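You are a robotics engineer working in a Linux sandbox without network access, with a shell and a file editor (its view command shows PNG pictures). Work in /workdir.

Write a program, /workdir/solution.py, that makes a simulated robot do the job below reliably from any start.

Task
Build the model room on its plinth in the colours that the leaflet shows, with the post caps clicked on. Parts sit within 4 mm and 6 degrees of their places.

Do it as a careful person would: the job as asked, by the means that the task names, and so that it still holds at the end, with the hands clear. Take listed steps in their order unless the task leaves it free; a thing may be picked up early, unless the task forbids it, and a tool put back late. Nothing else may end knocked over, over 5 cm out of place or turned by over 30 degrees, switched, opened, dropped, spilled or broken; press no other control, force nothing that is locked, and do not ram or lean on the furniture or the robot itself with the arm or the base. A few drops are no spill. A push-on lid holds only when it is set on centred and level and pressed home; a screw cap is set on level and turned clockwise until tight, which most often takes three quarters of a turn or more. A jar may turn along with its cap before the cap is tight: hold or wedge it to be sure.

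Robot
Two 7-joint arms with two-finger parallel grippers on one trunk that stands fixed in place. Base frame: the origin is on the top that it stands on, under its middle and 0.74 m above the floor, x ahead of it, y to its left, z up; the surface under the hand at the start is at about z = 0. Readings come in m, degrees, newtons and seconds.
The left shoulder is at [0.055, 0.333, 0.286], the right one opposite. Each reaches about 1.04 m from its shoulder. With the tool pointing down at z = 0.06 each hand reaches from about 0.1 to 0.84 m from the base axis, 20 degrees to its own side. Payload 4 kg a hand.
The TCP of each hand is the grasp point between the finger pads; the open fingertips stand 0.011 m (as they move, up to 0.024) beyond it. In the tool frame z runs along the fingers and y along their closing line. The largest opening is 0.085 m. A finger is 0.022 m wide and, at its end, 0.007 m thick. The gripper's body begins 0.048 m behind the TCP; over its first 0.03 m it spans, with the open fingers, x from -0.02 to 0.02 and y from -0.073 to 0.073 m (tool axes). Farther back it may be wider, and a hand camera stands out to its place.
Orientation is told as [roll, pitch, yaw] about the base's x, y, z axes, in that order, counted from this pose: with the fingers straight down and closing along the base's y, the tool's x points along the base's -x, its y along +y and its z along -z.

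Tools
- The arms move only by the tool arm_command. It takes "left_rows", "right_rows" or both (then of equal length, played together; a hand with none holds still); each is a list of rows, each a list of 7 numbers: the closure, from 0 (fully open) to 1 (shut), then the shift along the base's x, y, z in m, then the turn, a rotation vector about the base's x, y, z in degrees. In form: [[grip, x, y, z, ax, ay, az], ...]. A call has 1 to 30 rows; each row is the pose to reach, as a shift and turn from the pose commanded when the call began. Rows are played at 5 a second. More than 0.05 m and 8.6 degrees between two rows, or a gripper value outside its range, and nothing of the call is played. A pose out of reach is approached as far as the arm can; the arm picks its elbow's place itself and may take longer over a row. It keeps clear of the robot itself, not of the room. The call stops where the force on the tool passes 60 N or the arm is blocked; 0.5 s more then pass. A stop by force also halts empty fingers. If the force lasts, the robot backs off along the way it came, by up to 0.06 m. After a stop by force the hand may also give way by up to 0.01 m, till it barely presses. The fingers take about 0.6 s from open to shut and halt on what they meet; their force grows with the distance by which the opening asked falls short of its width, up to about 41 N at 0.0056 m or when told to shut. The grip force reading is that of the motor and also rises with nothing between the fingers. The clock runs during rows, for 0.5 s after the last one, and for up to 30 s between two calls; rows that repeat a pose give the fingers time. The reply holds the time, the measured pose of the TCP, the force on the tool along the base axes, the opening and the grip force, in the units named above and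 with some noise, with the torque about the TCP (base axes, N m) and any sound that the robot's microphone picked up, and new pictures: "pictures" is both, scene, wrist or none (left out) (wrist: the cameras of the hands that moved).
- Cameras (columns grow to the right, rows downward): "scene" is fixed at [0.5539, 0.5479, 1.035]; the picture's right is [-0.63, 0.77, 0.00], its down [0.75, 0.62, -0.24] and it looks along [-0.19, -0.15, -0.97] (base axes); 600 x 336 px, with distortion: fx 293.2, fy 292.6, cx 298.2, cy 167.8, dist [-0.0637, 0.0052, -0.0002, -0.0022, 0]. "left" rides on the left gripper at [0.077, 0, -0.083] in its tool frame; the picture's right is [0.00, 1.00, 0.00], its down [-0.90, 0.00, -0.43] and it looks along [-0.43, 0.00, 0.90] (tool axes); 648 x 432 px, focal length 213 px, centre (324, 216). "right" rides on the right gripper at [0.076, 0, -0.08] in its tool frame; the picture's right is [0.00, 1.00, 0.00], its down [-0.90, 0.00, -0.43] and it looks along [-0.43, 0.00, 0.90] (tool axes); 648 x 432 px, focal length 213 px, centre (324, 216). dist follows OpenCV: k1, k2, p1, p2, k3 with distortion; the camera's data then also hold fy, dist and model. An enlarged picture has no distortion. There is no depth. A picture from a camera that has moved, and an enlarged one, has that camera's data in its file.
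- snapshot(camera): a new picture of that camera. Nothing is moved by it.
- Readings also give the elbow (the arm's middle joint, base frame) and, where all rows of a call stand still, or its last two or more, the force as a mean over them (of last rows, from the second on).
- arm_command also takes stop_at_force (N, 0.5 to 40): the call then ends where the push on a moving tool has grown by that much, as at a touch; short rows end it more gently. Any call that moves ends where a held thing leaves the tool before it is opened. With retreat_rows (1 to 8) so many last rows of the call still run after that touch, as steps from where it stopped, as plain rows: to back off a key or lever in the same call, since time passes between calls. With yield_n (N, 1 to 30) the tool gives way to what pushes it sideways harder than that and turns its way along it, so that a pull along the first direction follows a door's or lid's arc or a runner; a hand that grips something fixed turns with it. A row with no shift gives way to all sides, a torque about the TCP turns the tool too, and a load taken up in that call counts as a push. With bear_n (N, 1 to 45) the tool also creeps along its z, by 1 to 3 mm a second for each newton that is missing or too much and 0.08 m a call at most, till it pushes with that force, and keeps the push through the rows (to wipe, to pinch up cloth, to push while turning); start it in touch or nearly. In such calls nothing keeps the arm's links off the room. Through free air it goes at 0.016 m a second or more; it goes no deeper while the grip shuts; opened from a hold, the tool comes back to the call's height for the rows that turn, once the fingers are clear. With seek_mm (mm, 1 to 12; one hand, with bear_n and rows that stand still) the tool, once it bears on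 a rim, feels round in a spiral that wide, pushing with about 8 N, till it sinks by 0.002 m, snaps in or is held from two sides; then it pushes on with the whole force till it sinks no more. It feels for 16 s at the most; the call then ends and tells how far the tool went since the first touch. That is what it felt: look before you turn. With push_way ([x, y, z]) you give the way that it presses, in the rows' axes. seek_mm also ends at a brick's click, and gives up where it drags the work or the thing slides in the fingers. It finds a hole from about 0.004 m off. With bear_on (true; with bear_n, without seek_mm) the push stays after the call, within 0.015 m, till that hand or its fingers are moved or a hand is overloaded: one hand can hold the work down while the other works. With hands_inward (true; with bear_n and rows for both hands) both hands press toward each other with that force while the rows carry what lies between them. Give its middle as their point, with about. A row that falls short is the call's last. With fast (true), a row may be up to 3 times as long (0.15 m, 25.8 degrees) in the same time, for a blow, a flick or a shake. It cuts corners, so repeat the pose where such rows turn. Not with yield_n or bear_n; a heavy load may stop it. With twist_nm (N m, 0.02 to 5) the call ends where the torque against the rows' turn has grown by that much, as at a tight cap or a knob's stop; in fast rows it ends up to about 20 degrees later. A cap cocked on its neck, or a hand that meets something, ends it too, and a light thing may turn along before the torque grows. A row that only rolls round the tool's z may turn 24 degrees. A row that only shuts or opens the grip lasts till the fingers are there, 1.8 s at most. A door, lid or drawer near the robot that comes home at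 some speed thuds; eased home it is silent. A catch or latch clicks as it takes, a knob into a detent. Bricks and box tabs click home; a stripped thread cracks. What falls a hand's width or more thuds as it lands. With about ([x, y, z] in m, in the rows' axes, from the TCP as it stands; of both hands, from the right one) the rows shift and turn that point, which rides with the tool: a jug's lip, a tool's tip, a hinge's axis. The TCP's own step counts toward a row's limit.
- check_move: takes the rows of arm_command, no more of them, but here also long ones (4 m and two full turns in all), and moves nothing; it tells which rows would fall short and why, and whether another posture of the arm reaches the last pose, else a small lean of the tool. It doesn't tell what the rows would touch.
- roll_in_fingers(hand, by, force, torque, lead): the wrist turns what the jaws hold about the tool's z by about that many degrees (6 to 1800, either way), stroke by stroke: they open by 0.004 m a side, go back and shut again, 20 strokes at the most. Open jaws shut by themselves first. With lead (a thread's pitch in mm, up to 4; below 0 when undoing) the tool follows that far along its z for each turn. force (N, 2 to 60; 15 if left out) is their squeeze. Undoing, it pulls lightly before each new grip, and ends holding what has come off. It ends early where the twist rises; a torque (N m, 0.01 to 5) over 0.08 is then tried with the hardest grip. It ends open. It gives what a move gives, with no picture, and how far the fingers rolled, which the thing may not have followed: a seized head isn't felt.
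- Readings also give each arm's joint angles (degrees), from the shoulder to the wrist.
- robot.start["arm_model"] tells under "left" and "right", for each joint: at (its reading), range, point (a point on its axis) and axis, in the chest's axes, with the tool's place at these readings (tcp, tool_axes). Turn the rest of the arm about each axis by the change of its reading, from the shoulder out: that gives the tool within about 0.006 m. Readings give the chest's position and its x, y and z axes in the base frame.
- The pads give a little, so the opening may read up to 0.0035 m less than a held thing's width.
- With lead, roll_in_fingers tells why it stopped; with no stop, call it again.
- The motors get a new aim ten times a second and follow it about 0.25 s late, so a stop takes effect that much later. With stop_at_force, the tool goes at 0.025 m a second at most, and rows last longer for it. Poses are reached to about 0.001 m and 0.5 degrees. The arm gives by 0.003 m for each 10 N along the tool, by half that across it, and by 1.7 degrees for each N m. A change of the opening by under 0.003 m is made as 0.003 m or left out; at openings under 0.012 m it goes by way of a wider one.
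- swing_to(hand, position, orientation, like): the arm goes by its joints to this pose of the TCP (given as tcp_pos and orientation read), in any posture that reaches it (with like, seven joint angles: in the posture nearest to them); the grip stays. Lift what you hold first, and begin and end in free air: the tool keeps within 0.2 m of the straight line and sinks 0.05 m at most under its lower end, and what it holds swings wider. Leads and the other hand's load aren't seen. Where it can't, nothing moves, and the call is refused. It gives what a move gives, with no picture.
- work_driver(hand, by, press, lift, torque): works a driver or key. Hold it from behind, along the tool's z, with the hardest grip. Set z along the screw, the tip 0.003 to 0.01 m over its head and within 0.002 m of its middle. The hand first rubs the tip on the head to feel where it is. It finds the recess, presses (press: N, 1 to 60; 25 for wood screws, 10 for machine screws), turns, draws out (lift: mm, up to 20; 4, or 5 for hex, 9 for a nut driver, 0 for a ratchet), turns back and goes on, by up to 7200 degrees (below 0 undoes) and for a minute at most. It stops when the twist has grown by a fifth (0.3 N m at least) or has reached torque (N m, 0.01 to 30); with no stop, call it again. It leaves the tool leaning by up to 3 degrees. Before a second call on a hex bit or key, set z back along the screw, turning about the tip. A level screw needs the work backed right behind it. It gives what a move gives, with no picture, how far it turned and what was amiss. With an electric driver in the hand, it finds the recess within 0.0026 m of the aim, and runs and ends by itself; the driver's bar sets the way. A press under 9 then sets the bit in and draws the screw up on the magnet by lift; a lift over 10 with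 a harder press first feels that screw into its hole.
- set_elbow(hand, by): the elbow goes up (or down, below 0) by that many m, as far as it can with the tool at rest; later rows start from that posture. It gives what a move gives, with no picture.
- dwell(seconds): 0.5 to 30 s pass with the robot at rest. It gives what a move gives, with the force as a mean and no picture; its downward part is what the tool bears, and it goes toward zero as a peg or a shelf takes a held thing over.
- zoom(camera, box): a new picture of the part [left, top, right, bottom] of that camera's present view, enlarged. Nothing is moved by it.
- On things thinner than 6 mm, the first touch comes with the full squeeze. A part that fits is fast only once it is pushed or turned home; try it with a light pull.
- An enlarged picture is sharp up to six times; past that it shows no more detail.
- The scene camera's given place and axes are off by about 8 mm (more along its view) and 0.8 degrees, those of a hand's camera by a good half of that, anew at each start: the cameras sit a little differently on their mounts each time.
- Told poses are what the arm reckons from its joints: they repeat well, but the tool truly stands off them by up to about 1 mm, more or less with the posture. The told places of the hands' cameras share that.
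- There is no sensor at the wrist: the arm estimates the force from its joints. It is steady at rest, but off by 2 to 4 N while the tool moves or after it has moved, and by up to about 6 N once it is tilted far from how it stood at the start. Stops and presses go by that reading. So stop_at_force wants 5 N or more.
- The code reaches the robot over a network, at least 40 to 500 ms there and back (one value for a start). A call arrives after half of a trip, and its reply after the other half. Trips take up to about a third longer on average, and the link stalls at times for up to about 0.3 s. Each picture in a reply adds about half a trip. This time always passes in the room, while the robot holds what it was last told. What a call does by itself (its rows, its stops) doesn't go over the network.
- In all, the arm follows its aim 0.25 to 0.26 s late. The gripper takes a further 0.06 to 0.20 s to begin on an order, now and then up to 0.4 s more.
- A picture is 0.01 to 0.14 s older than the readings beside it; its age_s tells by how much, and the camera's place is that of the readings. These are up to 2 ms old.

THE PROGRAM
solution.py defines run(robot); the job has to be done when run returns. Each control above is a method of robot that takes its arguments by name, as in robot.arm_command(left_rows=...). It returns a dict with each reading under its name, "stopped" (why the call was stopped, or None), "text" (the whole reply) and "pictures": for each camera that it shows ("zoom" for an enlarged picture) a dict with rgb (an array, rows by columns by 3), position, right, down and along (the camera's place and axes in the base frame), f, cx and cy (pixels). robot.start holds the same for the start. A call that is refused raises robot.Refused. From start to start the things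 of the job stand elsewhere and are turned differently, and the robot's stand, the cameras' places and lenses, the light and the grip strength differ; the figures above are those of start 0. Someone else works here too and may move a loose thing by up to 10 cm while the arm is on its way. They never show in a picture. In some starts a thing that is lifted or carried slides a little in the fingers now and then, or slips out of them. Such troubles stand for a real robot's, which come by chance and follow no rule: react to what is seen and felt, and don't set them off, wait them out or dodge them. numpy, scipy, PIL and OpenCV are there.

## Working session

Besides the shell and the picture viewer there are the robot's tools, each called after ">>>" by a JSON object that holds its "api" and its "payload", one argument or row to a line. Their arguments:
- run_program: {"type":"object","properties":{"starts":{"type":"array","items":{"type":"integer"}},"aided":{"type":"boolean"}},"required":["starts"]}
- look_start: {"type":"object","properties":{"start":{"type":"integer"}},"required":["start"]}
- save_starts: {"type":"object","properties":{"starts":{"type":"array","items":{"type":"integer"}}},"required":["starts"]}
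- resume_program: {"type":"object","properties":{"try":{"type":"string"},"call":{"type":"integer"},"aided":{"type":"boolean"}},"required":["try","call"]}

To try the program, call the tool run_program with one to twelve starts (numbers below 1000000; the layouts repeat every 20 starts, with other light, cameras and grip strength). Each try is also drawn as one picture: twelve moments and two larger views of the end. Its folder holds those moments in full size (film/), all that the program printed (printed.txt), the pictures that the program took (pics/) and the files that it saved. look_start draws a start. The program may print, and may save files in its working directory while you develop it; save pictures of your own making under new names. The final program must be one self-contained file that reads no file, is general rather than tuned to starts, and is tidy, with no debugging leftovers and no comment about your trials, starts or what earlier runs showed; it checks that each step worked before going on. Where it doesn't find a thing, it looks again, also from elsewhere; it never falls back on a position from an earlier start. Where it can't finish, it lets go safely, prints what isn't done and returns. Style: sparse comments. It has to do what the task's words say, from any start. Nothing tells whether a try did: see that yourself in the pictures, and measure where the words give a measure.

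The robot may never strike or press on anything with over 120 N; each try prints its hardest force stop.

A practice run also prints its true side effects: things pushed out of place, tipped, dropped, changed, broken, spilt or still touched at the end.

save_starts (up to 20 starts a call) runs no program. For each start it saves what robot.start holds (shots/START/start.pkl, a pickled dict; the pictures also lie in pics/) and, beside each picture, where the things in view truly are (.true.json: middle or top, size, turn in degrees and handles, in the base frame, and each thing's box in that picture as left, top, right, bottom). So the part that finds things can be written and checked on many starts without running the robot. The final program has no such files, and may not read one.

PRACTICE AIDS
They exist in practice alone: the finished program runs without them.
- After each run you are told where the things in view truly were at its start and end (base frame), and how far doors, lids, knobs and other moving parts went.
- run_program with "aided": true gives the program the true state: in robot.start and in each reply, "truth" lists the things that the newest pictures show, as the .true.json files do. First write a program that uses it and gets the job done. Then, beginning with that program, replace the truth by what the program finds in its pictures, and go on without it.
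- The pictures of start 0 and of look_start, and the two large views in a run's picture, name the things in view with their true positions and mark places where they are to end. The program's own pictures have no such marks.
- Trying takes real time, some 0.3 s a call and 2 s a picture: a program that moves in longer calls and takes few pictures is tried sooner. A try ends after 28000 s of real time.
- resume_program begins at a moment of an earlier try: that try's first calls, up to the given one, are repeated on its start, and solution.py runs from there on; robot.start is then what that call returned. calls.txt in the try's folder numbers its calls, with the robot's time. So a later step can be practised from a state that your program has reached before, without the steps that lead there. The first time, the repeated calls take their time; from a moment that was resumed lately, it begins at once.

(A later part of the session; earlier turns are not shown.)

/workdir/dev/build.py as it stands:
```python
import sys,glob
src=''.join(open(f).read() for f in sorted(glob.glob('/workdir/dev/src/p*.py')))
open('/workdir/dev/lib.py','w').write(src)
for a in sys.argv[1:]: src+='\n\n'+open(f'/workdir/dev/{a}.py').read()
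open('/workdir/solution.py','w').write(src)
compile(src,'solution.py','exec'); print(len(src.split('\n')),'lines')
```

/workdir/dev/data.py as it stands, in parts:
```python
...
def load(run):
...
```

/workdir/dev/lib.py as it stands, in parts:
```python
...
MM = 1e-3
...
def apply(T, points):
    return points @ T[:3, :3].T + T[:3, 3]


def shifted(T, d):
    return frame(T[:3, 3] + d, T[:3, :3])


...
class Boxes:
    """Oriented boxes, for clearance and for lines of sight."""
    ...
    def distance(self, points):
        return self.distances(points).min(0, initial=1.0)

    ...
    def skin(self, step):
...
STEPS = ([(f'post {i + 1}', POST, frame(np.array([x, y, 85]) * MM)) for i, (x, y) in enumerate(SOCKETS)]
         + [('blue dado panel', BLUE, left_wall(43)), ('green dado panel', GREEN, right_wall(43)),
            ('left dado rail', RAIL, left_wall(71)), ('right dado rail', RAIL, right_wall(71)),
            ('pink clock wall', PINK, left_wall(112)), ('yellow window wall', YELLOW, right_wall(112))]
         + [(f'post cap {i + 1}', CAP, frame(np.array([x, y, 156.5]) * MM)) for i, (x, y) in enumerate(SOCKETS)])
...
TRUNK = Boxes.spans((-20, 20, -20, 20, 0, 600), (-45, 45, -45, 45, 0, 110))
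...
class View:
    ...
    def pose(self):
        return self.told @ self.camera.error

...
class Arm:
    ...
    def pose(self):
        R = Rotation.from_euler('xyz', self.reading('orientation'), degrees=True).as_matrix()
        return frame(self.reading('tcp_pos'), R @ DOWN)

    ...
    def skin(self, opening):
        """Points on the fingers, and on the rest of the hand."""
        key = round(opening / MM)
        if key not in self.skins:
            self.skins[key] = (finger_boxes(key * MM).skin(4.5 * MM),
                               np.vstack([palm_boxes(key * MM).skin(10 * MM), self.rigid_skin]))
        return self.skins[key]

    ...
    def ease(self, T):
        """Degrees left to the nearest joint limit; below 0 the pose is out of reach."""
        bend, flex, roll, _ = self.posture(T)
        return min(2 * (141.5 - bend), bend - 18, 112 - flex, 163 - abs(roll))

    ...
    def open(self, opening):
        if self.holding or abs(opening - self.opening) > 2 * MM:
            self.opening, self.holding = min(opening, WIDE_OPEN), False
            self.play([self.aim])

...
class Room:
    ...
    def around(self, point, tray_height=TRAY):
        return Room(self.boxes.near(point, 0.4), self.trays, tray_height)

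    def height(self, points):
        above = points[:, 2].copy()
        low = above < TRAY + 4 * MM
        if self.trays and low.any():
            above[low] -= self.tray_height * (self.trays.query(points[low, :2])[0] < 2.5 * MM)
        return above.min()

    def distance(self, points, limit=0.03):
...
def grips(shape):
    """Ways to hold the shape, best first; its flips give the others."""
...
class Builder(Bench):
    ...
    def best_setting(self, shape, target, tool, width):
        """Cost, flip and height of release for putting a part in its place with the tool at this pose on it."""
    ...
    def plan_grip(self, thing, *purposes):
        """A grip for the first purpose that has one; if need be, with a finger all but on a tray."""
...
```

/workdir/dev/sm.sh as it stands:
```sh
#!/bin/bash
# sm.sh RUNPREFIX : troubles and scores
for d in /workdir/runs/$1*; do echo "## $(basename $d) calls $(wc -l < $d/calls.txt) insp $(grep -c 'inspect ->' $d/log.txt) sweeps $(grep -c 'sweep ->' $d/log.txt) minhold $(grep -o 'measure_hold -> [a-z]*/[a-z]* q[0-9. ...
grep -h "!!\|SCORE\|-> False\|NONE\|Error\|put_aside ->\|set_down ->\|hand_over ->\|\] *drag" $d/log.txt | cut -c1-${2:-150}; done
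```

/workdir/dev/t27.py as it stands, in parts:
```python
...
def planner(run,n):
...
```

```bash
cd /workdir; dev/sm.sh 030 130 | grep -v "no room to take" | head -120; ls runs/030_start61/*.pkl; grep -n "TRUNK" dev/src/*
```

```text
## 030_start49 calls 481 insp 13 sweeps 1 minhold cap/1.10 rail0.87 dado1.02 wall1.10 post0.75 
[25] drag (399.9,315.6,46.0) pitch0 by(36.7,-9.8,0.0)
[394]   !! pick Trouble('the cap is not where it was')
[479] check -> SCORE t=956 1.1/0 0.4/0 0.7/0 0.3/0 1.2/0 1.5/0 0.3/0 0.9/0 1.2/0 1.2/0 0.6/0 0.8/0
## 030_start50 calls 490 insp 12 sweeps 1 minhold cap/1.00 rail0.80 dado1.06 wall1.10 post0.69 
[228]  slide_in -> False tcp(325.9,-311.6,174.0) seat(325.1,-311.2,105.3) (0,) true(326,-311,153)y-106t2
[238]  slide_in -> False tcp(325.8,-311.6,174.4) seat(325.0,-312.4,93.6) (0,) true(326,-312,153)y-106t2
[488] check -> SCORE t=944 0.4/0 0.4/0 0.4/0 0.3/0 1.2/0 0.3/0 1.2/0 0.3/0 0.3/0 0.6/0 0.6/0 0.6/0
## 030_start51 calls 485 insp 12 sweeps 1 minhold cap/1.04 rail0.75 dado1.10 wall1.14 post0.53 
[220]  hand_over -> w0.028 0.012
[483] check -> SCORE t=1018 1.1/0 0.6/0 0.4/0 1.0/0 0.8/0 0.8/0 0.8/0 0.8/0 0.8/0 1.2/0 0.8/0 0.7/0
## 030_start52 calls 466 insp 12 sweeps 1 minhold cap/1.08 rail1.04 dado0.98 wall1.10 post0.69 
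[25] drag (373.3,314.5,46.1) pitch0 by(45.4,-63.4,0.0)
[464] check -> SCORE t=956 0.6/0 1.5/0 0.7/0 0.5/0 1.1/0 1.2/0 1.1/0 0.5/0 1.1/0 0.8/0 1.6/0 0.9/0
## 030_start53 calls 478 insp 12 sweeps 1 minhold cap/1.03 rail0.94 dado1.10 wall1.11 post0.70 
[26] drag (416.6,343.1,46.0) pitch0 by(42.0,1.5,0.0)
[224]  hand_over -> w0.0281 0.0119
[476] check -> SCORE t=906 0.7/0 0.7/0 0.7/0 0.5/0 0.5/0 0.5/0 0.5/0 1.1/0 0.5/0 0.9/0 0.9/0 0.9/0
## 030_start54 calls 482 insp 12 sweeps 1 minhold cap/0.91 rail0.96 dado1.14 wall1.13 post0.69 
[440]  !! do Trouble('the cap could not be lined up')
[480] check -> SCORE t=1037 0.9/0 0.3/0 0.9/0 1.3/0 1.3/0 1.3/0 0.8/0 0.8/0 0.8/0 1.0/0 0.6/0 1.0/0
## 030_start55 calls 507 insp 13 sweeps 1 minhold cap/1.00 rail0.82 dado1.06 wall1.11 post0.65 
[25] drag (336.5,332.7,46.0) pitch0 by(119.7,-23.6,0.0)
[118]  plant -> False tcp(323.3,246.4,154.9) seat(324.0,244.4,138.5) () true(321,245,85)y10t1
[129]  plant -> False tcp(313.8,246.1,170.6) seat(315.6,246.1,154.3) () true(318,247,103)y8t5
[250]  slide_in -> False tcp(308.7,316.9,172.2) seat(308.4,316.7,91.6) (0,) true(308,319,150)y-81t4
[458]   !! pick Trouble('the cap is not where it was')
[505] check -> SCORE t=1023 1.2/0 1.2/0 0.4/0 1.3/0 1.5/0 1.3/0 1.3/0 1.3/0 1.5/0 1.3/0 1.3/0 0.6/0
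## 030_start56 calls 523 insp 14 sweeps 1 minhold cap/0.98 rail0.84 dado1.16 wall1.14 post0.78 
[26] drag (356.1,322.1,46.1) pitch0 by(50.7,-28.1,0.0)
[263]  hand_over -> w0.028 0.012
[382]  set_down -> w0.0328 0.0517
[402]  set_down -> w0.0328 0.0517
[521] check -> SCORE t=1022 0.7/0 0.7/0 0.7/0 0.5/0 1.2/0 0.5/0 0.5/180 0.5/0 1.2/0 0.9/0 0.9/0 0.9/0
## 030_start57 calls 497 insp 12 sweeps 1 minhold cap/1.01 rail0.73 dado1.08 wall1.13 post0.00 
[79]  plant -> False tcp(304.7,266.1,146.9) seat(305.9,266.2,130.2) () true(308,261,103)y114t5
[230]  slide_in -> False tcp(414.4,374.7,174.1) seat(413.2,375.2,90.8) (0,) true(408,389,153)y115t2
[237]  slide_in -> False tcp(413.9,374.8,174.5) seat(413.3,374.9,90.0) (0,) true(407,390,153)y115t2
[244]  slide_in -> False tcp(413.8,374.4,173.0) seat(413.5,375.0,90.1) (0,) true(407,390,152)y115t3
[495] check -> SCORE t=978 0.9/0 0.9/0 0.4/0 0.9/0 0.6/0 0.6/0 0.6/0 0.6/0 0.6/0 1.0/0 1.0/0 0.6/0
## 030_start58 calls 469 insp 13 sweeps 1 minhold cap/1.06 rail0.88 dado1.10 wall1.15 post0.64 
[26] drag (309.0,362.1,45.5) pitch12 by(154.3,-34.0,0.0)
[248]   !! pick Trouble('the rail is not where it was')
[467] check -> SCORE t=913 0.5/0 0.5/0 0.5/0 0.4/0 0.8/0 0.8/0 0.8/0 0.4/0 0.8/0 0.7/0 0.7/0 0.7/0
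## 030_start59 calls 453 insp 12 sweeps 1 minhold cap/1.07 rail1.07 dado1.16 wall1.09 post0.76 
[25] drag (382.4,389.5,46.1) pitch0 by(26.2,14.6,0.0)
[451] check -> SCORE t=860 0.5/0 1.1/0 0.5/0 0.8/0 0.4/0 0.8/0 1.8/0 0.4/0 1.5/0 0.7/0 1.2/0 0.7/0
## 030_start61 calls 360 insp 22 sweeps 1 minhold dado0.80 post0.47 
[27] drag (318.6,386.0,46.1) pitch0 by(108.9,-33.9,0.0)
[205]  !! do Dropped('the part slipped out of the fingers')
[358] check -> SCORE t=807 0.7/0 0.7/0 0.7/0 0.5/0 0.5/0 437.8/0 340.5/0 450.3/0 399.2/0 359.4/0 242.6/0 422.3/0
runs/030_start61/meta.pkl
runs/030_start61/plan253.pkl
runs/030_start61/plan262.pkl
runs/030_start61/plan271.pkl
runs/030_start61/plan280.pkl
runs/030_start61/plan289.pkl
runs/030_start61/plan298.pkl
runs/030_start61/plan307.pkl
runs/030_start61/plan316.pkl
runs/030_start61/plan325.pkl
runs/030_start61/plan334.pkl
runs/030_start61/plan343.pkl
runs/030_start61/plan352.pkl
dev/src/p2_parts.py:182:TRUNK = Boxes.spans((-20, 20, -20, 20, 0, 600), (-45, 45, -45, 45, 0, 110))
dev/src/p6_job.py:54:        boxes = self.stands + TRUNK
```

```bash
cd /workdir && cat dev/t27.py; sed -n '/\[24[0-9]\]/,/\[275\]/p' runs/030_start61/log.txt | cut -c1-190 | head -50; grep -n "pick \|=====" runs/029_start41/log.txt | cut -c1-200 | head -40
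```

```text
from data import *
def planner(run,n):
    p=pickle.load(open(f'/workdir/runs/{run}/plan{n}.pkl','rb'))
    s=int(run.split('start')[1])%20
    st=pickle.load(open(f'/workdir/shots/{s}/start.pkl','rb'))
    r=FakeRobot(); r.start=st; b=Builder(r)
    if p['side']=='right': b.arm,b.helper=b.helper,b.arm
    b.loose=[Thing(PARTS[i],T) for i,T in p['loose']]; b.trays=p['trays']; b.stands=Boxes(**p['stands']); b.other_hand=Boxes(**p['other']); b.plinth=p['plinth']
    b.built={n:(s,T) for n,s,T in STEPS if n in p['built']}; b.tops=p['tops']; b.shunned=p['shunned']
    return b,Thing(PARTS[p['thing'][0]],p['thing'][1])
if __name__=='__main__':
    b,th=planner('024_start13',131)
    name,sh,T=STEPS[3]; arm=b.arm
    seat=b.seat(sh,T)[0]; print(seat[:3,3],arm.radius(seat[:3,3]))
    room=b.room().around(seat[:3,3])
    for g in grips(sh)[:40]:
      if abs(g.tool[0,3])<.03 and not g.across:
        out=[]
        for f in sh.flips:
            for early in (0,.016,.034):
                G=shifted(seat@f@g.tool,early*Z)
                fi,bo=(apply(G,p) for p in arm.skin(g.width+8*MM))
                out.append(f"{arm.ease(G):.0f},{arm.ease(shifted(G,.1*Z)):.0f}/{min(room.distance(fi+r*Z) for r in (0,.015,.04,.07))*1e3:.0f},{min(room.distance(bo+r*Z) for r in (0,.015,.04,.07))*1e3:.0f}")
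        print(np.round(g.tool[:3,3]*1e3),round(np.degrees(np.arctan2(g.tool[0,2],-g.tool[2,2]))),f'{g.cost:.1f}',' '.join(out))
    print([arm.posture(seat@f@grips(sh)[0].tool)[:3] for f in sh.flips])
[241]  find_in_place -> off(-0.0,-0.0,-0.7)t0.9 seat(357.3,306.0,42.8) true(357,306,43)y178t0
[246]  press_home -> -0.1 clicks0 true(357,306,43)y178t0
[246]  measure_pegs -> (-72.3,72.0) (72.2,72.4) (-72.3,-72.0)
[246] do =========== left dado rail t=547 cpu=88
[253]  inspect -> 
       rail/whi q1.14 s0.96 n359 (54.7,160.5,15.5)y89.9t0.0 true(55,160,15)y-90t0
       rail/whi q1.14 s0.96 n364 (9.8,160.6,15.5)y89.9t0.0 true(10,160,15)y-90t0
[253]  !! do Trouble('the hand has no room to take the rail')
[256] do =========== left dado rail t=574 cpu=95
[262]  inspect -> 
       cap/gol q1.12 s0.90 n148 (110.1,216.6,16.0)y-0.0t0.0 true(110,216,17)y-90t0
       cap/gol q1.13 s0.91 n168 (126.0,150.5,15.7)y0.1t0.0 true(126,150,17)y-70t0
       rail/whi q1.11 s0.90 n349 (54.8,160.5,15.5)y89.9t0.0 true(55,160,15)y-90t0
       rail/whi q1.10 s0.87 n369 (9.8,160.5,15.0)y-90.1t0.0 true(10,160,15)y-90t0
[262]  !! do Trouble('the hand has no room to take the rail')
[265] do =========== left dado rail t=594 cpu=102
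[271]  inspect -> 
       cap/gol q1.14 s0.91 n168 (126.1,150.4,15.9)y0.0t0.0 true(126,150,17)y-70t0
       cap/gol q1.14 s0.91 n143 (110.1,216.4,16.2)y-0.1t0.0 true(110,216,17)y-90t0
       rail/whi q1.13 s0.91 n369 (54.9,160.4,15.5)y89.9t0.0 true(55,160,15)y-90t0
       rail/whi q1.10 s0.87 n369 (9.9,160.5,15.2)y-90.0t0.0 true(10,160,15)y-90t0
[271]  !! do Trouble('the hand has no room to take the rail')
[274] do =========== left dado rail t=614 cpu=109
[280]  inspect -> 
       cap/gol q1.14 s0.92 n150 (109.9,216.4,16.8)y0.0t0.0 true(110,216,17)y-90t0
       cap/gol q1.13 s0.90 n168 (125.8,150.5,16.6)y0.1t0.0 true(126,150,17)y-70t0
       rail/whi q1.12 s0.88 n357 (9.8,160.5,15.4)y-90.0t0.0 true(10,160,15)y-90t0
       rail/whi q1.14 s0.91 n375 (54.7,160.4,15.6)y90.0t0.0 true(55,160,15)y-90t0
[280]  !! do Trouble('the hand has no room to take the rail')
[283] do =========== left dado rail t=634 cpu=117
[289]  inspect -> 
       cap/gol q1.14 s0.91 n158 (110.2,216.3,15.8)y0.0t0.0 true(110,216,17)y-90t0
       cap/gol q1.13 s0.91 n168 (126.1,150.2,15.8)y0.0t0.0 true(126,150,17)y-70t0
       rail/whi q1.11 s0.89 n343 (9.9,160.3,15.0)y-90.1t0.0 true(10,160,15)y-90t0
       rail/whi q1.14 s0.91 n377 (54.9,160.2,15.3)y89.9t0.0 true(55,160,15)y-90t0
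[289]  !! do Trouble('the hand has no room to take the rail')
[292] do =========== left dado rail t=655 cpu=125
[298]  inspect -> 
       cap/gol q1.15 s0.92 n168 (110.1,216.5,15.8)y-0.1t0.0 true(110,216,17)y-90t0
       cap/gol q1.15 s0.91 n168 (126.1,150.3,15.7)y-0.0t0.0 true(126,150,17)y-70t0
       rail/whi q1.12 s0.90 n375 (54.8,160.2,15.0)y-90.0t0.0 true(55,160,15)y-90t0
       rail/whi q1.11 s0.87 n346 (9.8,160.3,14.9)y-90.0t0.0 true(10,160,15)y-90t0
[298]  !! do Trouble('the hand has no room to take the rail')
[301] do =========== left dado rail t=675 cpu=132
[307]  inspect -> 
       cap/gol q1.15 s0.92 n168 (126.0,150.3,16.5)y0.0t0.0 true(126,150,17)y-70t0
       cap/gol q1.13 s0.91 n168 (110.2,216.3,16.5)y-0.0t0.0 true(110,216,17)y-90t0
       rail/whi q1.13 s0.91 n376 (54.9,160.3,15.7)y-90.1t0.0 true(55,160,15)y-90t0
       rail/whi q1.09 s0.87 n369 (9.9,160.4,15.3)y-90.1t0.0 true(10,160,15)y-90t0
[307]  !! do Trouble('the hand has no room to take the rail')
6:[39] do =========== post 1 t=98 cpu=33
27:[71]  pick post/whi q0.94 s0.77 n215 (169.7,160.3,90.1)y0.1t0.0 true(170,160,90)y-90t0 grip(-0,0,44) pitch10 cost0.6 open38
28:[76]  pick -> w0.022
34:[96] do =========== post 2 t=253 cpu=59
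39:[102]  pick post/whi q0.81 s0.73 n283 (169.7,214.4,89.6)y0.1t0.0 true(170,214,90)y-90t0 grip(-3,0,52) pitch20 cost1.3 open38
40:[107]  pick -> w0.022
46:[126] do =========== post 3 t=328 cpu=66
51:[132]  pick post/whi q0.95 s0.77 n254 (169.9,106.3,89.7)y0.3t0.0 true(170,106,90)y-90t0 grip(0,0,44) pitch0 cost0.0 open38
52:[137]  pick -> w0.022
58:[157] do =========== blue dado panel t=405 cpu=74
64:[217] do =========== blue dado panel t=555 cpu=154
70:[276] do =========== blue dado panel t=699 cpu=231
76:[335] do =========== blue dado panel t=832 cpu=302
81:[341]  pick dado/blu q1.01 s0.82 n288 (-13.0,635.2,27.9)y93.9t0.0 true(-13,635,29)y-86t0 grip(0,0,20) pitch0 cost1.2 open22
82:[346]  pick -> w0.0061
89:[374] do =========== green dado panel t=906 cpu=309
93:[380]  pick dado/gre q0.99 s0.84 n338 (31.1,638.2,28.8)y-86.1t0.0 true(31,638,29)y-86t0 grip(0,0,35) pitch0 cost3.9 open14
94:[385]  pick -> w0.0061
101:[412] do =========== left dado rail t=975 cpu=313
107:[418]  pick rail/whi q1.15 s0.93 n326 (55.4,160.1,15.0)y-89.9t0.0 true(55,160,15)y-90t0 grip(-8,0,22) pitch20 cost1.7 open28
108:[423]  pick -> w0.0119
116:[449] do =========== right dado rail t=1041 cpu=318
119:[455]  pick rail/whi q1.13 s0.92 n342 (10.4,160.2,15.5)y-89.9t0.0 true(10,160,15)y-90t0 grip(-8,0,22) pitch20 cost1.7 open28
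120:[460]  pick -> w0.0119
126:[483] do =========== pink clock wall t=1104 cpu=323
130:[490]  pick wall/pin q1.07 s0.79 n452 (74.6,641.0,41.9)y-86.1t0.0 true(75,641,42)y-86t0 grip(-1,0,28) pitch10 cost0.9 open22
131:[495]  pick -> w0.0061
137:[518] do =========== yellow window wall t=1166 cpu=326
140:[524]  pick wall/yel q1.02 s0.75 n436 (162.5,647.3,41.8)y93.9t0.0 true(163,647,42)y-86t0 grip(-1,0,28) pitch10 cost0.9 open22
141:[529]  pick -> w0.0061
147:[551] do =========== post cap 1 t=1223 cpu=329
151:[558]  pick cap/gol q1.13 s0.87 n163 (111.0,216.5,15.7)y-0.0t0.0 true(111,216,17)y-90t0 grip(-10,0,20) pitch25 cost2.6 open40
152:[564]  pick -> w0.0238
159:[590] do =========== post cap 2 t=1292 cpu=335
163:[596]  pick cap/gol q1.08 s0.83 n156 (127.0,150.5,15.2)y-0.2t0.0 true(127,150,17)y-70t0 grip(-9,0,22) pitch20 cost3.6 open40
164:[601]  pick -> w0.0238
171:[627] do =========== post cap 3 t=1350 cpu=339
174:[633]  pick cap/gol q1.15 s0.91 n172 (96.9,72.5,12.3)y-0.5t32.6 true(97,72,13)y14t32 grip(2,0,19) pitch5 cost1.0 open40
175:[639]  pick -> w0.0238
182:[664] check ===========
```

View /workdir/runs/030_start61/film.png

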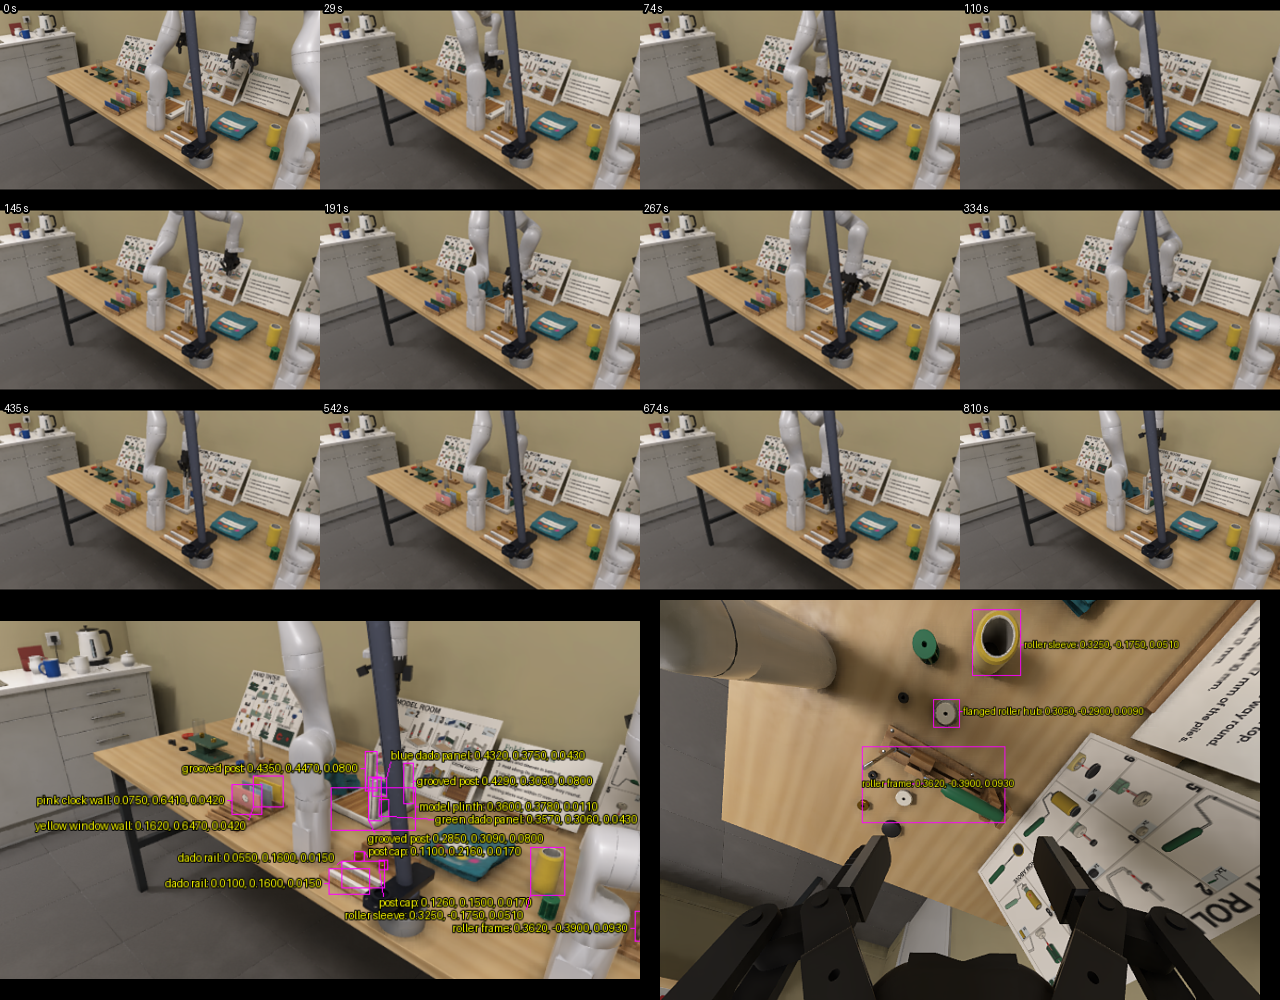

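```bash
cd /workdir/dev && python3 build.py >/dev/null && cat > t60.py <<'E'
from t27 import *
import lib
b,th=planner('030_start61',253)
name,sh,T=STEPS[5]; arm=b.arm
print(name, th.pose[:3,3], arm.shoulder)
straight=lambda g:b.best_setting(sh,T,g.tool,g.width)[0]
for trunk in (TRUNK,Boxes()):
    lib.TRUNK=trunk
    p=b.plan_grip(th,straight); print(p and (p[0],p[2].tool[:3,3]))
    p=b.plan_grip(th,lambda g:0); print(' any',p and (p[0],p[2].tool[:3,3]))
lib.TRUNK=TRUNK
room=b.room(th).around(th.pose[:3,3])
for g in grips(sh):
  if not g.across and g.cost<4:
    for f in sh.flips:
        G=th.pose@f@g.tool
        if G[2,2]>-.5: continue
        fi,bo=(apply(G,p) for p in arm.skin(g.width+8*MM))
        e=min(arm.ease(G),arm.ease(shifted(G,.1*Z)))
        if e>1: print(np.round(g.tool[:3,3]*1e3),np.round(G[:3,2],2),np.round(G[:3,0],1),f'{g.cost:.1f} {e:.0f}',f"{min(room.distance(fi+r*Z) for r in (0,.02,.05))*1e3:.0f},{min(room.distance(bo+r*Z) for r in (0,.02,.05))*1e3:.0f} trunk {min(TRUNK.distance(bo+r*Z).min() for r in (0,.02,.05))*1e3:.0f} h{room.height(fi)*1e3:.1f}", f'{straight(g):.1f}')
E
python3 t60.py | head -60; python3 - <<'E'
import pickle
st=pickle.load(open('/workdir/shots/1/start.pkl','rb')); print(st['chest position'], st['arm_model']['left']['point'][0])
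E
```

```text
left dado rail [0.00976184 0.16056142 0.01552944] [0.06   0.3301 0.2858]
None
 any None
(np.float64(3.4630923485620837), array([-0.00813452,  0.        ,  0.0223494 ]))
 any (np.float64(2.6082680945516143), array([-0.00813452,  0.        ,  0.0223494 ]))
[-12.   0.  15.] [ 0.    0.64 -0.77] [-0.  -0.8 -0.6] 0.2 42 16,-41 trunk -41 h-4.7 inf
[-10.   0.  16.] [ 0.    0.53 -0.85] [-0.  -0.8 -0.5] 0.3 31 16,-37 trunk -37 h-3.9 3.3
[-7.  0. 18.] [ 0.    0.34 -0.94] [-0.  -0.9 -0.3] 0.3 10 16,-19 trunk -19 h-2.3 1.0
[-8.  0. 17.] [ 0.    0.42 -0.91] [-0.  -0.9 -0.4] 0.3 19 16,-25 trunk -25 h-3.0 1.9
[ 3.  0. 15.] [ 0.    0.64 -0.77] [-0.  -0.8 -0.6] 0.4 40 16,-28 trunk -28 h-4.7 3.8
[-13.   0.  16.] [ 0.    0.64 -0.77] [-0.  -0.8 -0.6] 0.5 42 16,-41 trunk -41 h-3.6 inf
[ 5.  0. 16.] [ 0.    0.53 -0.85] [-0.  -0.8 -0.5] 0.6 26 16,-22 trunk -22 h-3.9 2.5
[ 2.  0. 16.] [ 0.    0.64 -0.77] [-0.  -0.8 -0.6] 0.6 40 16,-29 trunk -29 h-3.6 3.8
[-11.   0.  18.] [ 0.    0.53 -0.85] [-0.  -0.8 -0.5] 0.6 32 16,-38 trunk -38 h-2.6 3.3
[-9.  0. 19.] [ 0.    0.42 -0.91] [-0.  -0.9 -0.4] 0.6 19 16,-24 trunk -24 h-1.6 1.9
[-7.  0. 20.] [ 0.    0.34 -0.94] [-0.  -0.9 -0.3] 0.7 10 16,-19 trunk -19 h-0.9 1.0
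[ 7.  0. 17.] [ 0.    0.42 -0.91] [-0.  -0.9 -0.4] 0.7 13 16,-18 trunk -18 h-3.0 1.7
[ 8.  0. 18.] [ 0.    0.34 -0.94] [-0.  -0.9 -0.3] 0.7 4 16,-13 trunk -13 h-2.3 1.4
[-27.   0.  15.] [ 0.    0.64 -0.77] [-0.  -0.8 -0.6] 0.8 41 16,-41 trunk -41 h-4.7 inf
[ 4.  0. 18.] [ 0.    0.53 -0.85] [-0.  -0.8 -0.5] 0.9 26 16,-23 trunk -23 h-2.6 2.5
[-14.   0.  17.] [ 0.    0.64 -0.77] [-0.  -0.8 -0.6] 0.9 42 16,-41 trunk -41 h-2.4 inf
[-25.   0.  16.] [ 0.    0.53 -0.85] [-0.  -0.8 -0.5] 0.9 37 16,-41 trunk -41 h-3.9 inf
[-20.   0.  19.] [ 0.    0.26 -0.97] [-0.  -1.  -0.3] 0.9 6 16,-16 trunk -16 h-1.5 1.6
[-22.   0.  18.] [ 0.    0.34 -0.94] [-0.  -0.9 -0.3] 0.9 15 16,-24 trunk -24 h-2.3 2.7
[ 1.  0. 17.] [ 0.    0.64 -0.77] [-0.  -0.8 -0.6] 0.9 40 16,-30 trunk -30 h-2.4 3.8
[ 6.  0. 19.] [ 0.    0.42 -0.91] [-0.  -0.9 -0.4] 0.9 14 16,-19 trunk -19 h-1.6 1.7
[-23.   0.  17.] [ 0.    0.42 -0.91] [-0.  -0.9 -0.4] 0.9 24 16,-31 trunk -31 h-3.0 4.3
[18.  0. 15.] [ 0.    0.64 -0.77] [-0.  -0.8 -0.6] 1.0 34 16,-19 trunk -19 h-4.7 4.9
[ 8.  0. 20.] [ 0.    0.34 -0.94] [-0.  -0.9 -0.3] 1.0 5 16,-13 trunk -13 h-0.9 1.4
[-12.   0.  19.] [ 0.    0.53 -0.85] [-0.  -0.8 -0.5] 1.0 32 16,-39 trunk -39 h-1.3 3.3
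[-28.   0.  16.] [ 0.    0.64 -0.77] [-0.  -0.8 -0.6] 1.1 40 16,-41 trunk -41 h-3.6 inf
[-9.  0. 20.] [ 0.    0.42 -0.91] [-0.  -0.9 -0.4] 1.1 19 16,-23 trunk -23 h-0.3 1.9
[-8.  0. 21.] [ 0.    0.34 -0.94] [-0.  -0.9 -0.3] 1.2 10 16,-19 trunk -19 h0.6 1.0
[20.  0. 16.] [ 0.    0.53 -0.85] [-0.  -0.8 -0.5] 1.2 20 16,-18 trunk -18 h-3.9 3.7
[ 3.  0. 19.] [ 0.    0.53 -0.85] [-0.  -0.8 -0.5] 1.2 26 16,-24 trunk -24 h-1.3 2.4
[17.  0. 16.] [ 0.    0.64 -0.77] [-0.  -0.8 -0.6] 1.2 34 16,-19 trunk -19 h-3.6 4.6
[-26.   0.  18.] [ 0.    0.53 -0.85] [-0.  -0.8 -0.5] 1.2 37 16,-41 trunk -41 h-2.6 inf
[-24.   0.  19.] [ 0.    0.42 -0.91] [-0.  -0.9 -0.4] 1.2 24 16,-30 trunk -30 h-1.6 4.1
[-22.   0.  20.] [ 0.    0.34 -0.94] [-0.  -0.9 -0.3] 1.3 15 16,-24 trunk -24 h-0.9 2.6
[-20.   0.  20.] [ 0.    0.26 -0.97] [-0.  -1.  -0.3] 1.3 6 16,-15 trunk -15 h-0.0 1.6
[-0.  0. 18.] [ 0.    0.64 -0.77] [-0.  -0.8 -0.6] 1.3 41 16,-30 trunk -30 h-1.3 3.8
[-15.   0.  18.] [ 0.    0.64 -0.77] [-0.  -0.8 -0.6] 1.3 41 16,-41 trunk -41 h-1.3 inf
[22.  0. 17.] [ 0.    0.42 -0.91] [-0.  -0.9 -0.4] 1.3 8 16,-19 trunk -19 h-3.0 2.7
[-42.   0.  15.] [ 0.    0.64 -0.77] [-0.  -0.8 -0.6] 1.4 39 16,-41 trunk -41 h-4.7 inf
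[ 6.  0. 20.] [ 0.    0.42 -0.91] [-0.  -0.9 -0.4] 1.4 14 16,-19 trunk -19 h-0.3 1.6
[19.  0. 18.] [ 0.    0.53 -0.85] [-0.  -0.8 -0.5] 1.5 21 16,-17 trunk -17 h-2.6 3.4
[-29.   0.  17.] [ 0.    0.64 -0.77] [-0.  -0.8 -0.6] 1.5 40 16,-41 trunk -41 h-2.4 inf
[-33.   0.  19.] [ 0.    0.17 -0.98] [-0.  -1.  -0.2] 1.5 2 16,-14 trunk -14 h-0.6 3.8
[ 7.  0. 21.] [ 0.    0.34 -0.94] [-0.  -0.9 -0.3] 1.5 5 16,-14 trunk -14 h0.6 1.3
[-40.   0.  16.] [ 0.    0.53 -0.85] [-0.  -0.8 -0.5] 1.5 42 16,-41 trunk -41 h-3.9 inf
[-35.   0.  19.] [ 0.    0.26 -0.97] [-0.  -1.  -0.3] 1.5 11 16,-24 trunk -24 h-1.5 inf
[-37.   0.  18.] [ 0.    0.34 -0.94] [-0.  -0.9 -0.3] 1.5 20 16,-32 trunk -32 h-2.3 inf
[16.  0. 17.] [ 0.    0.64 -0.77] [-0.  -0.8 -0.6] 1.5 35 16,-19 trunk -19 h-2.4 4.3
[21.  0. 19.] [ 0.    0.42 -0.91] [-0.  -0.9 -0.4] 1.5 8 16,-19 trunk -19 h-1.6 2.6
[-38.   0.  17.] [ 0.    0.42 -0.91] [-0.  -0.9 -0.4] 1.5 30 16,-38 trunk -38 h-3.0 inf
[-13.   0.  20.] [ 0.    0.53 -0.85] [-0.  -0.8 -0.5] 1.6 32 16,-39 trunk -39 h-0.1 3.2
[-27.   0.  19.] [ 0.    0.53 -0.85] [-0.  -0.8 -0.5] 1.6 37 16,-41 trunk -41 h-1.3 inf
[-10.   0.  22.] [ 0.    0.42 -0.91] [-0.  -0.9 -0.4] 1.7 20 16,-24 trunk -24 h1.1 1.9
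[ 2.  0. 20.] [ 0.    0.53 -0.85] [-0.  -0.8 -0.5] 1.7 27 16,-24 trunk -24 h-0.1 2.4
[-43.   0.  16.] [ 0.    0.64 -0.77] [-0.  -0.8 -0.6] 1.7 39 16,-41 trunk -41 h-3.6 inf
[-0.0, 0.0001, 0.2858] [0.06, 0.33, -0.1283]Exception ignored on flushing sys.stdout:
BrokenPipeError: [Errno 32] Broken pipe
```

```bash
cd /workdir && for r in 029_start41 029_start21; do grep -n "pick rail" runs/$r/log.txt | cut -c1-170; done; sed -n '/^\[41[89]\]/,/^\[425\]/p;/^\[455\]/,/^\[462\]/p' runs/029_start41/moves.txt | cut -c1-170; grep -n "!!" -B3 runs/029_start21/log.txt | cut -c1-200 | head -30; sed -n 150,182p dev/src/p2_parts.py
```

```text
107:[418]  pick rail/whi q1.15 s0.93 n326 (55.4,160.1,15.0)y-89.9t0.0 true(55,160,15)y-90t0 grip(-8,0,22) pitch20 cost1.7 open28
119:[455]  pick rail/whi q1.13 s0.92 n342 (10.4,160.2,15.5)y-89.9t0.0 true(10,160,15)y-90t0 grip(-8,0,22) pitch20 cost1.7 open28
116:[307]  pick rail/whi q1.10 s0.89 n329 (54.9,159.4,15.7)y89.9t0.0 true(55,160,15)y-90t0 grip(7,0,22) pitch20 cost2.0 open28
127:[348]  pick rail/whi q1.06 s0.88 n336 (10.3,159.4,16.2)y-89.8t0.0 true(11,160,15)y-90t0 grip(-8,0,22) pitch20 cost1.7 open28
[419] arm l  (55.6,152.9,60.0) F (2.1,-1.0,0.7) w 0.0281   J(-71,-31,-150,136,-19,38,28)
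[421] arm l  (55.0,152.1,59.8) F (2.3,-0.5,0.5) w 0.0281   J(-71,-32,-150,136,-19,38,28)
[422] arm l stop=7 (55.2,152.5,37.6) F (0.6,0.1,0.9) w 0.0281   J(-73,-36,-152,136,-23,34,31)
[423] arm l  (55.0,152.4,37.6) F (0.9,0.0,0.9) w 0.0119   J(-73,-35,-152,136,-23,34,31)
[424] arm l  (55.3,152.6,65.6) F (1.1,0.4,0.3) w 0.0119   J(-70,-31,-148,135,-19,40,28)
[425] arm l  (54.9,153.0,350.6) F (1.7,-0.3,-1.3) w 0.0119   J(-48,3,-137,104,2,98,0)
65-[169]  slide_in -> False tcp(421.3,380.4,200.3) seat(420.7,379.8,76.1) (0.024,) true(421,388,161)y87t15
66-[174]  measure_hold -> dado/blu q0.78 s0.70 n88 (377.1,380.4,196.8)y-92.1t4.8 true(376,375,187)y-92t13 hold(1.9,-0.2,33.5)(0.2,0.9,0.2)
67-[174]  measure_pegs -> (-71.7,72.6) (-71.7,-72.0)
68:[177]   !! measure_hold Askew('the dado has shifted too far in the fingers')
69-[179] put_aside left
70-[182]   > arm l stop=7 (109.5,823.4,66.4) F (-0.5,-0.5,2.1) w 0.0 the held thing left the tool; the commanded pose is now the measured o 
71:[182]  !! put_aside Dropped('the part slipped out of the fingers')
--
93-       dado/gre q0.91 s0.76 n354 (31.2,640.2,29.1)y93.7t0.0 true(31,638,29)y-86t0
94-[251]  pick dado/gre q0.91 s0.76 n354 (31.2,640.2,29.1)y93.7t0.0 true(31,638,29)y-86t0 grip(0,0,35) pitch0 cost3.9 open14
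95-[256]  pick -> w0.0059
96:[257]  !! do Dropped('the part slipped out of the fingers')
def fingertip(opening):
    """How far the fingertips stand beyond the TCP."""
    return 0.024 + 0.0572 * (np.sqrt(1 - (opening / 0.1144 - 0.096) ** 2) - 0.995)


def finger_boxes(opening):
    w, tip = opening / 2 / MM, fingertip(opening) / MM
    boxes = Boxes()
    for s in (-1, 1):
        boxes += Boxes.spans((-11, 11, s * w, s * (w + 7), tip - 37.5, tip),
                             (-9, 9, s * (w + 7), s * (w + 13), tip - 42, tip - 6))
    return boxes


def palm_boxes(opening):
    w, tip = opening / 2 / MM, fingertip(opening) / MM
    boxes = Boxes.spans((-10, 10, -22, 22, -68, -53), (-20, 20, -42, 42, -95, -68))
    for s in (-1, 1):
        knuckle = (0, s * (58 + w * 0.24), -68 - w * 0.5)
        boxes += Boxes.spans((-14, 14, s * (w + 3), s * (w + 28), tip - 55, tip - 40))
        boxes += Boxes.bar((0, s * (w + 9), tip - 54), (0, s * 14, -88), 38, 12)
        boxes += Boxes.bar((0, s * (w + 24), tip - 44), knuckle, 28, 13)
    return boxes


def wrist_boxes():
    drums = Boxes.spans((-37, 37, -16, 16, -200, -92), (-43, 43, -18, 18, -355, -200))
    boxes = Boxes.spans((-59, -34, -19, 19, -127, -84), (36, 80, -46, 46, -172, -138), (34, 70, -6, 6, -126, -100))
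    return sum((drums.at(frame(R=turn(Z, a))) for a in range(0, 180, 45)), boxes)


CAMERA_HOUSING = Boxes.spans((-16, 16, -14, 14, -30, 0))
TRUNK = Boxes.spans((-20, 20, -20, 20, 0, 600), (-45, 45, -45, 45, 0, 110))
```

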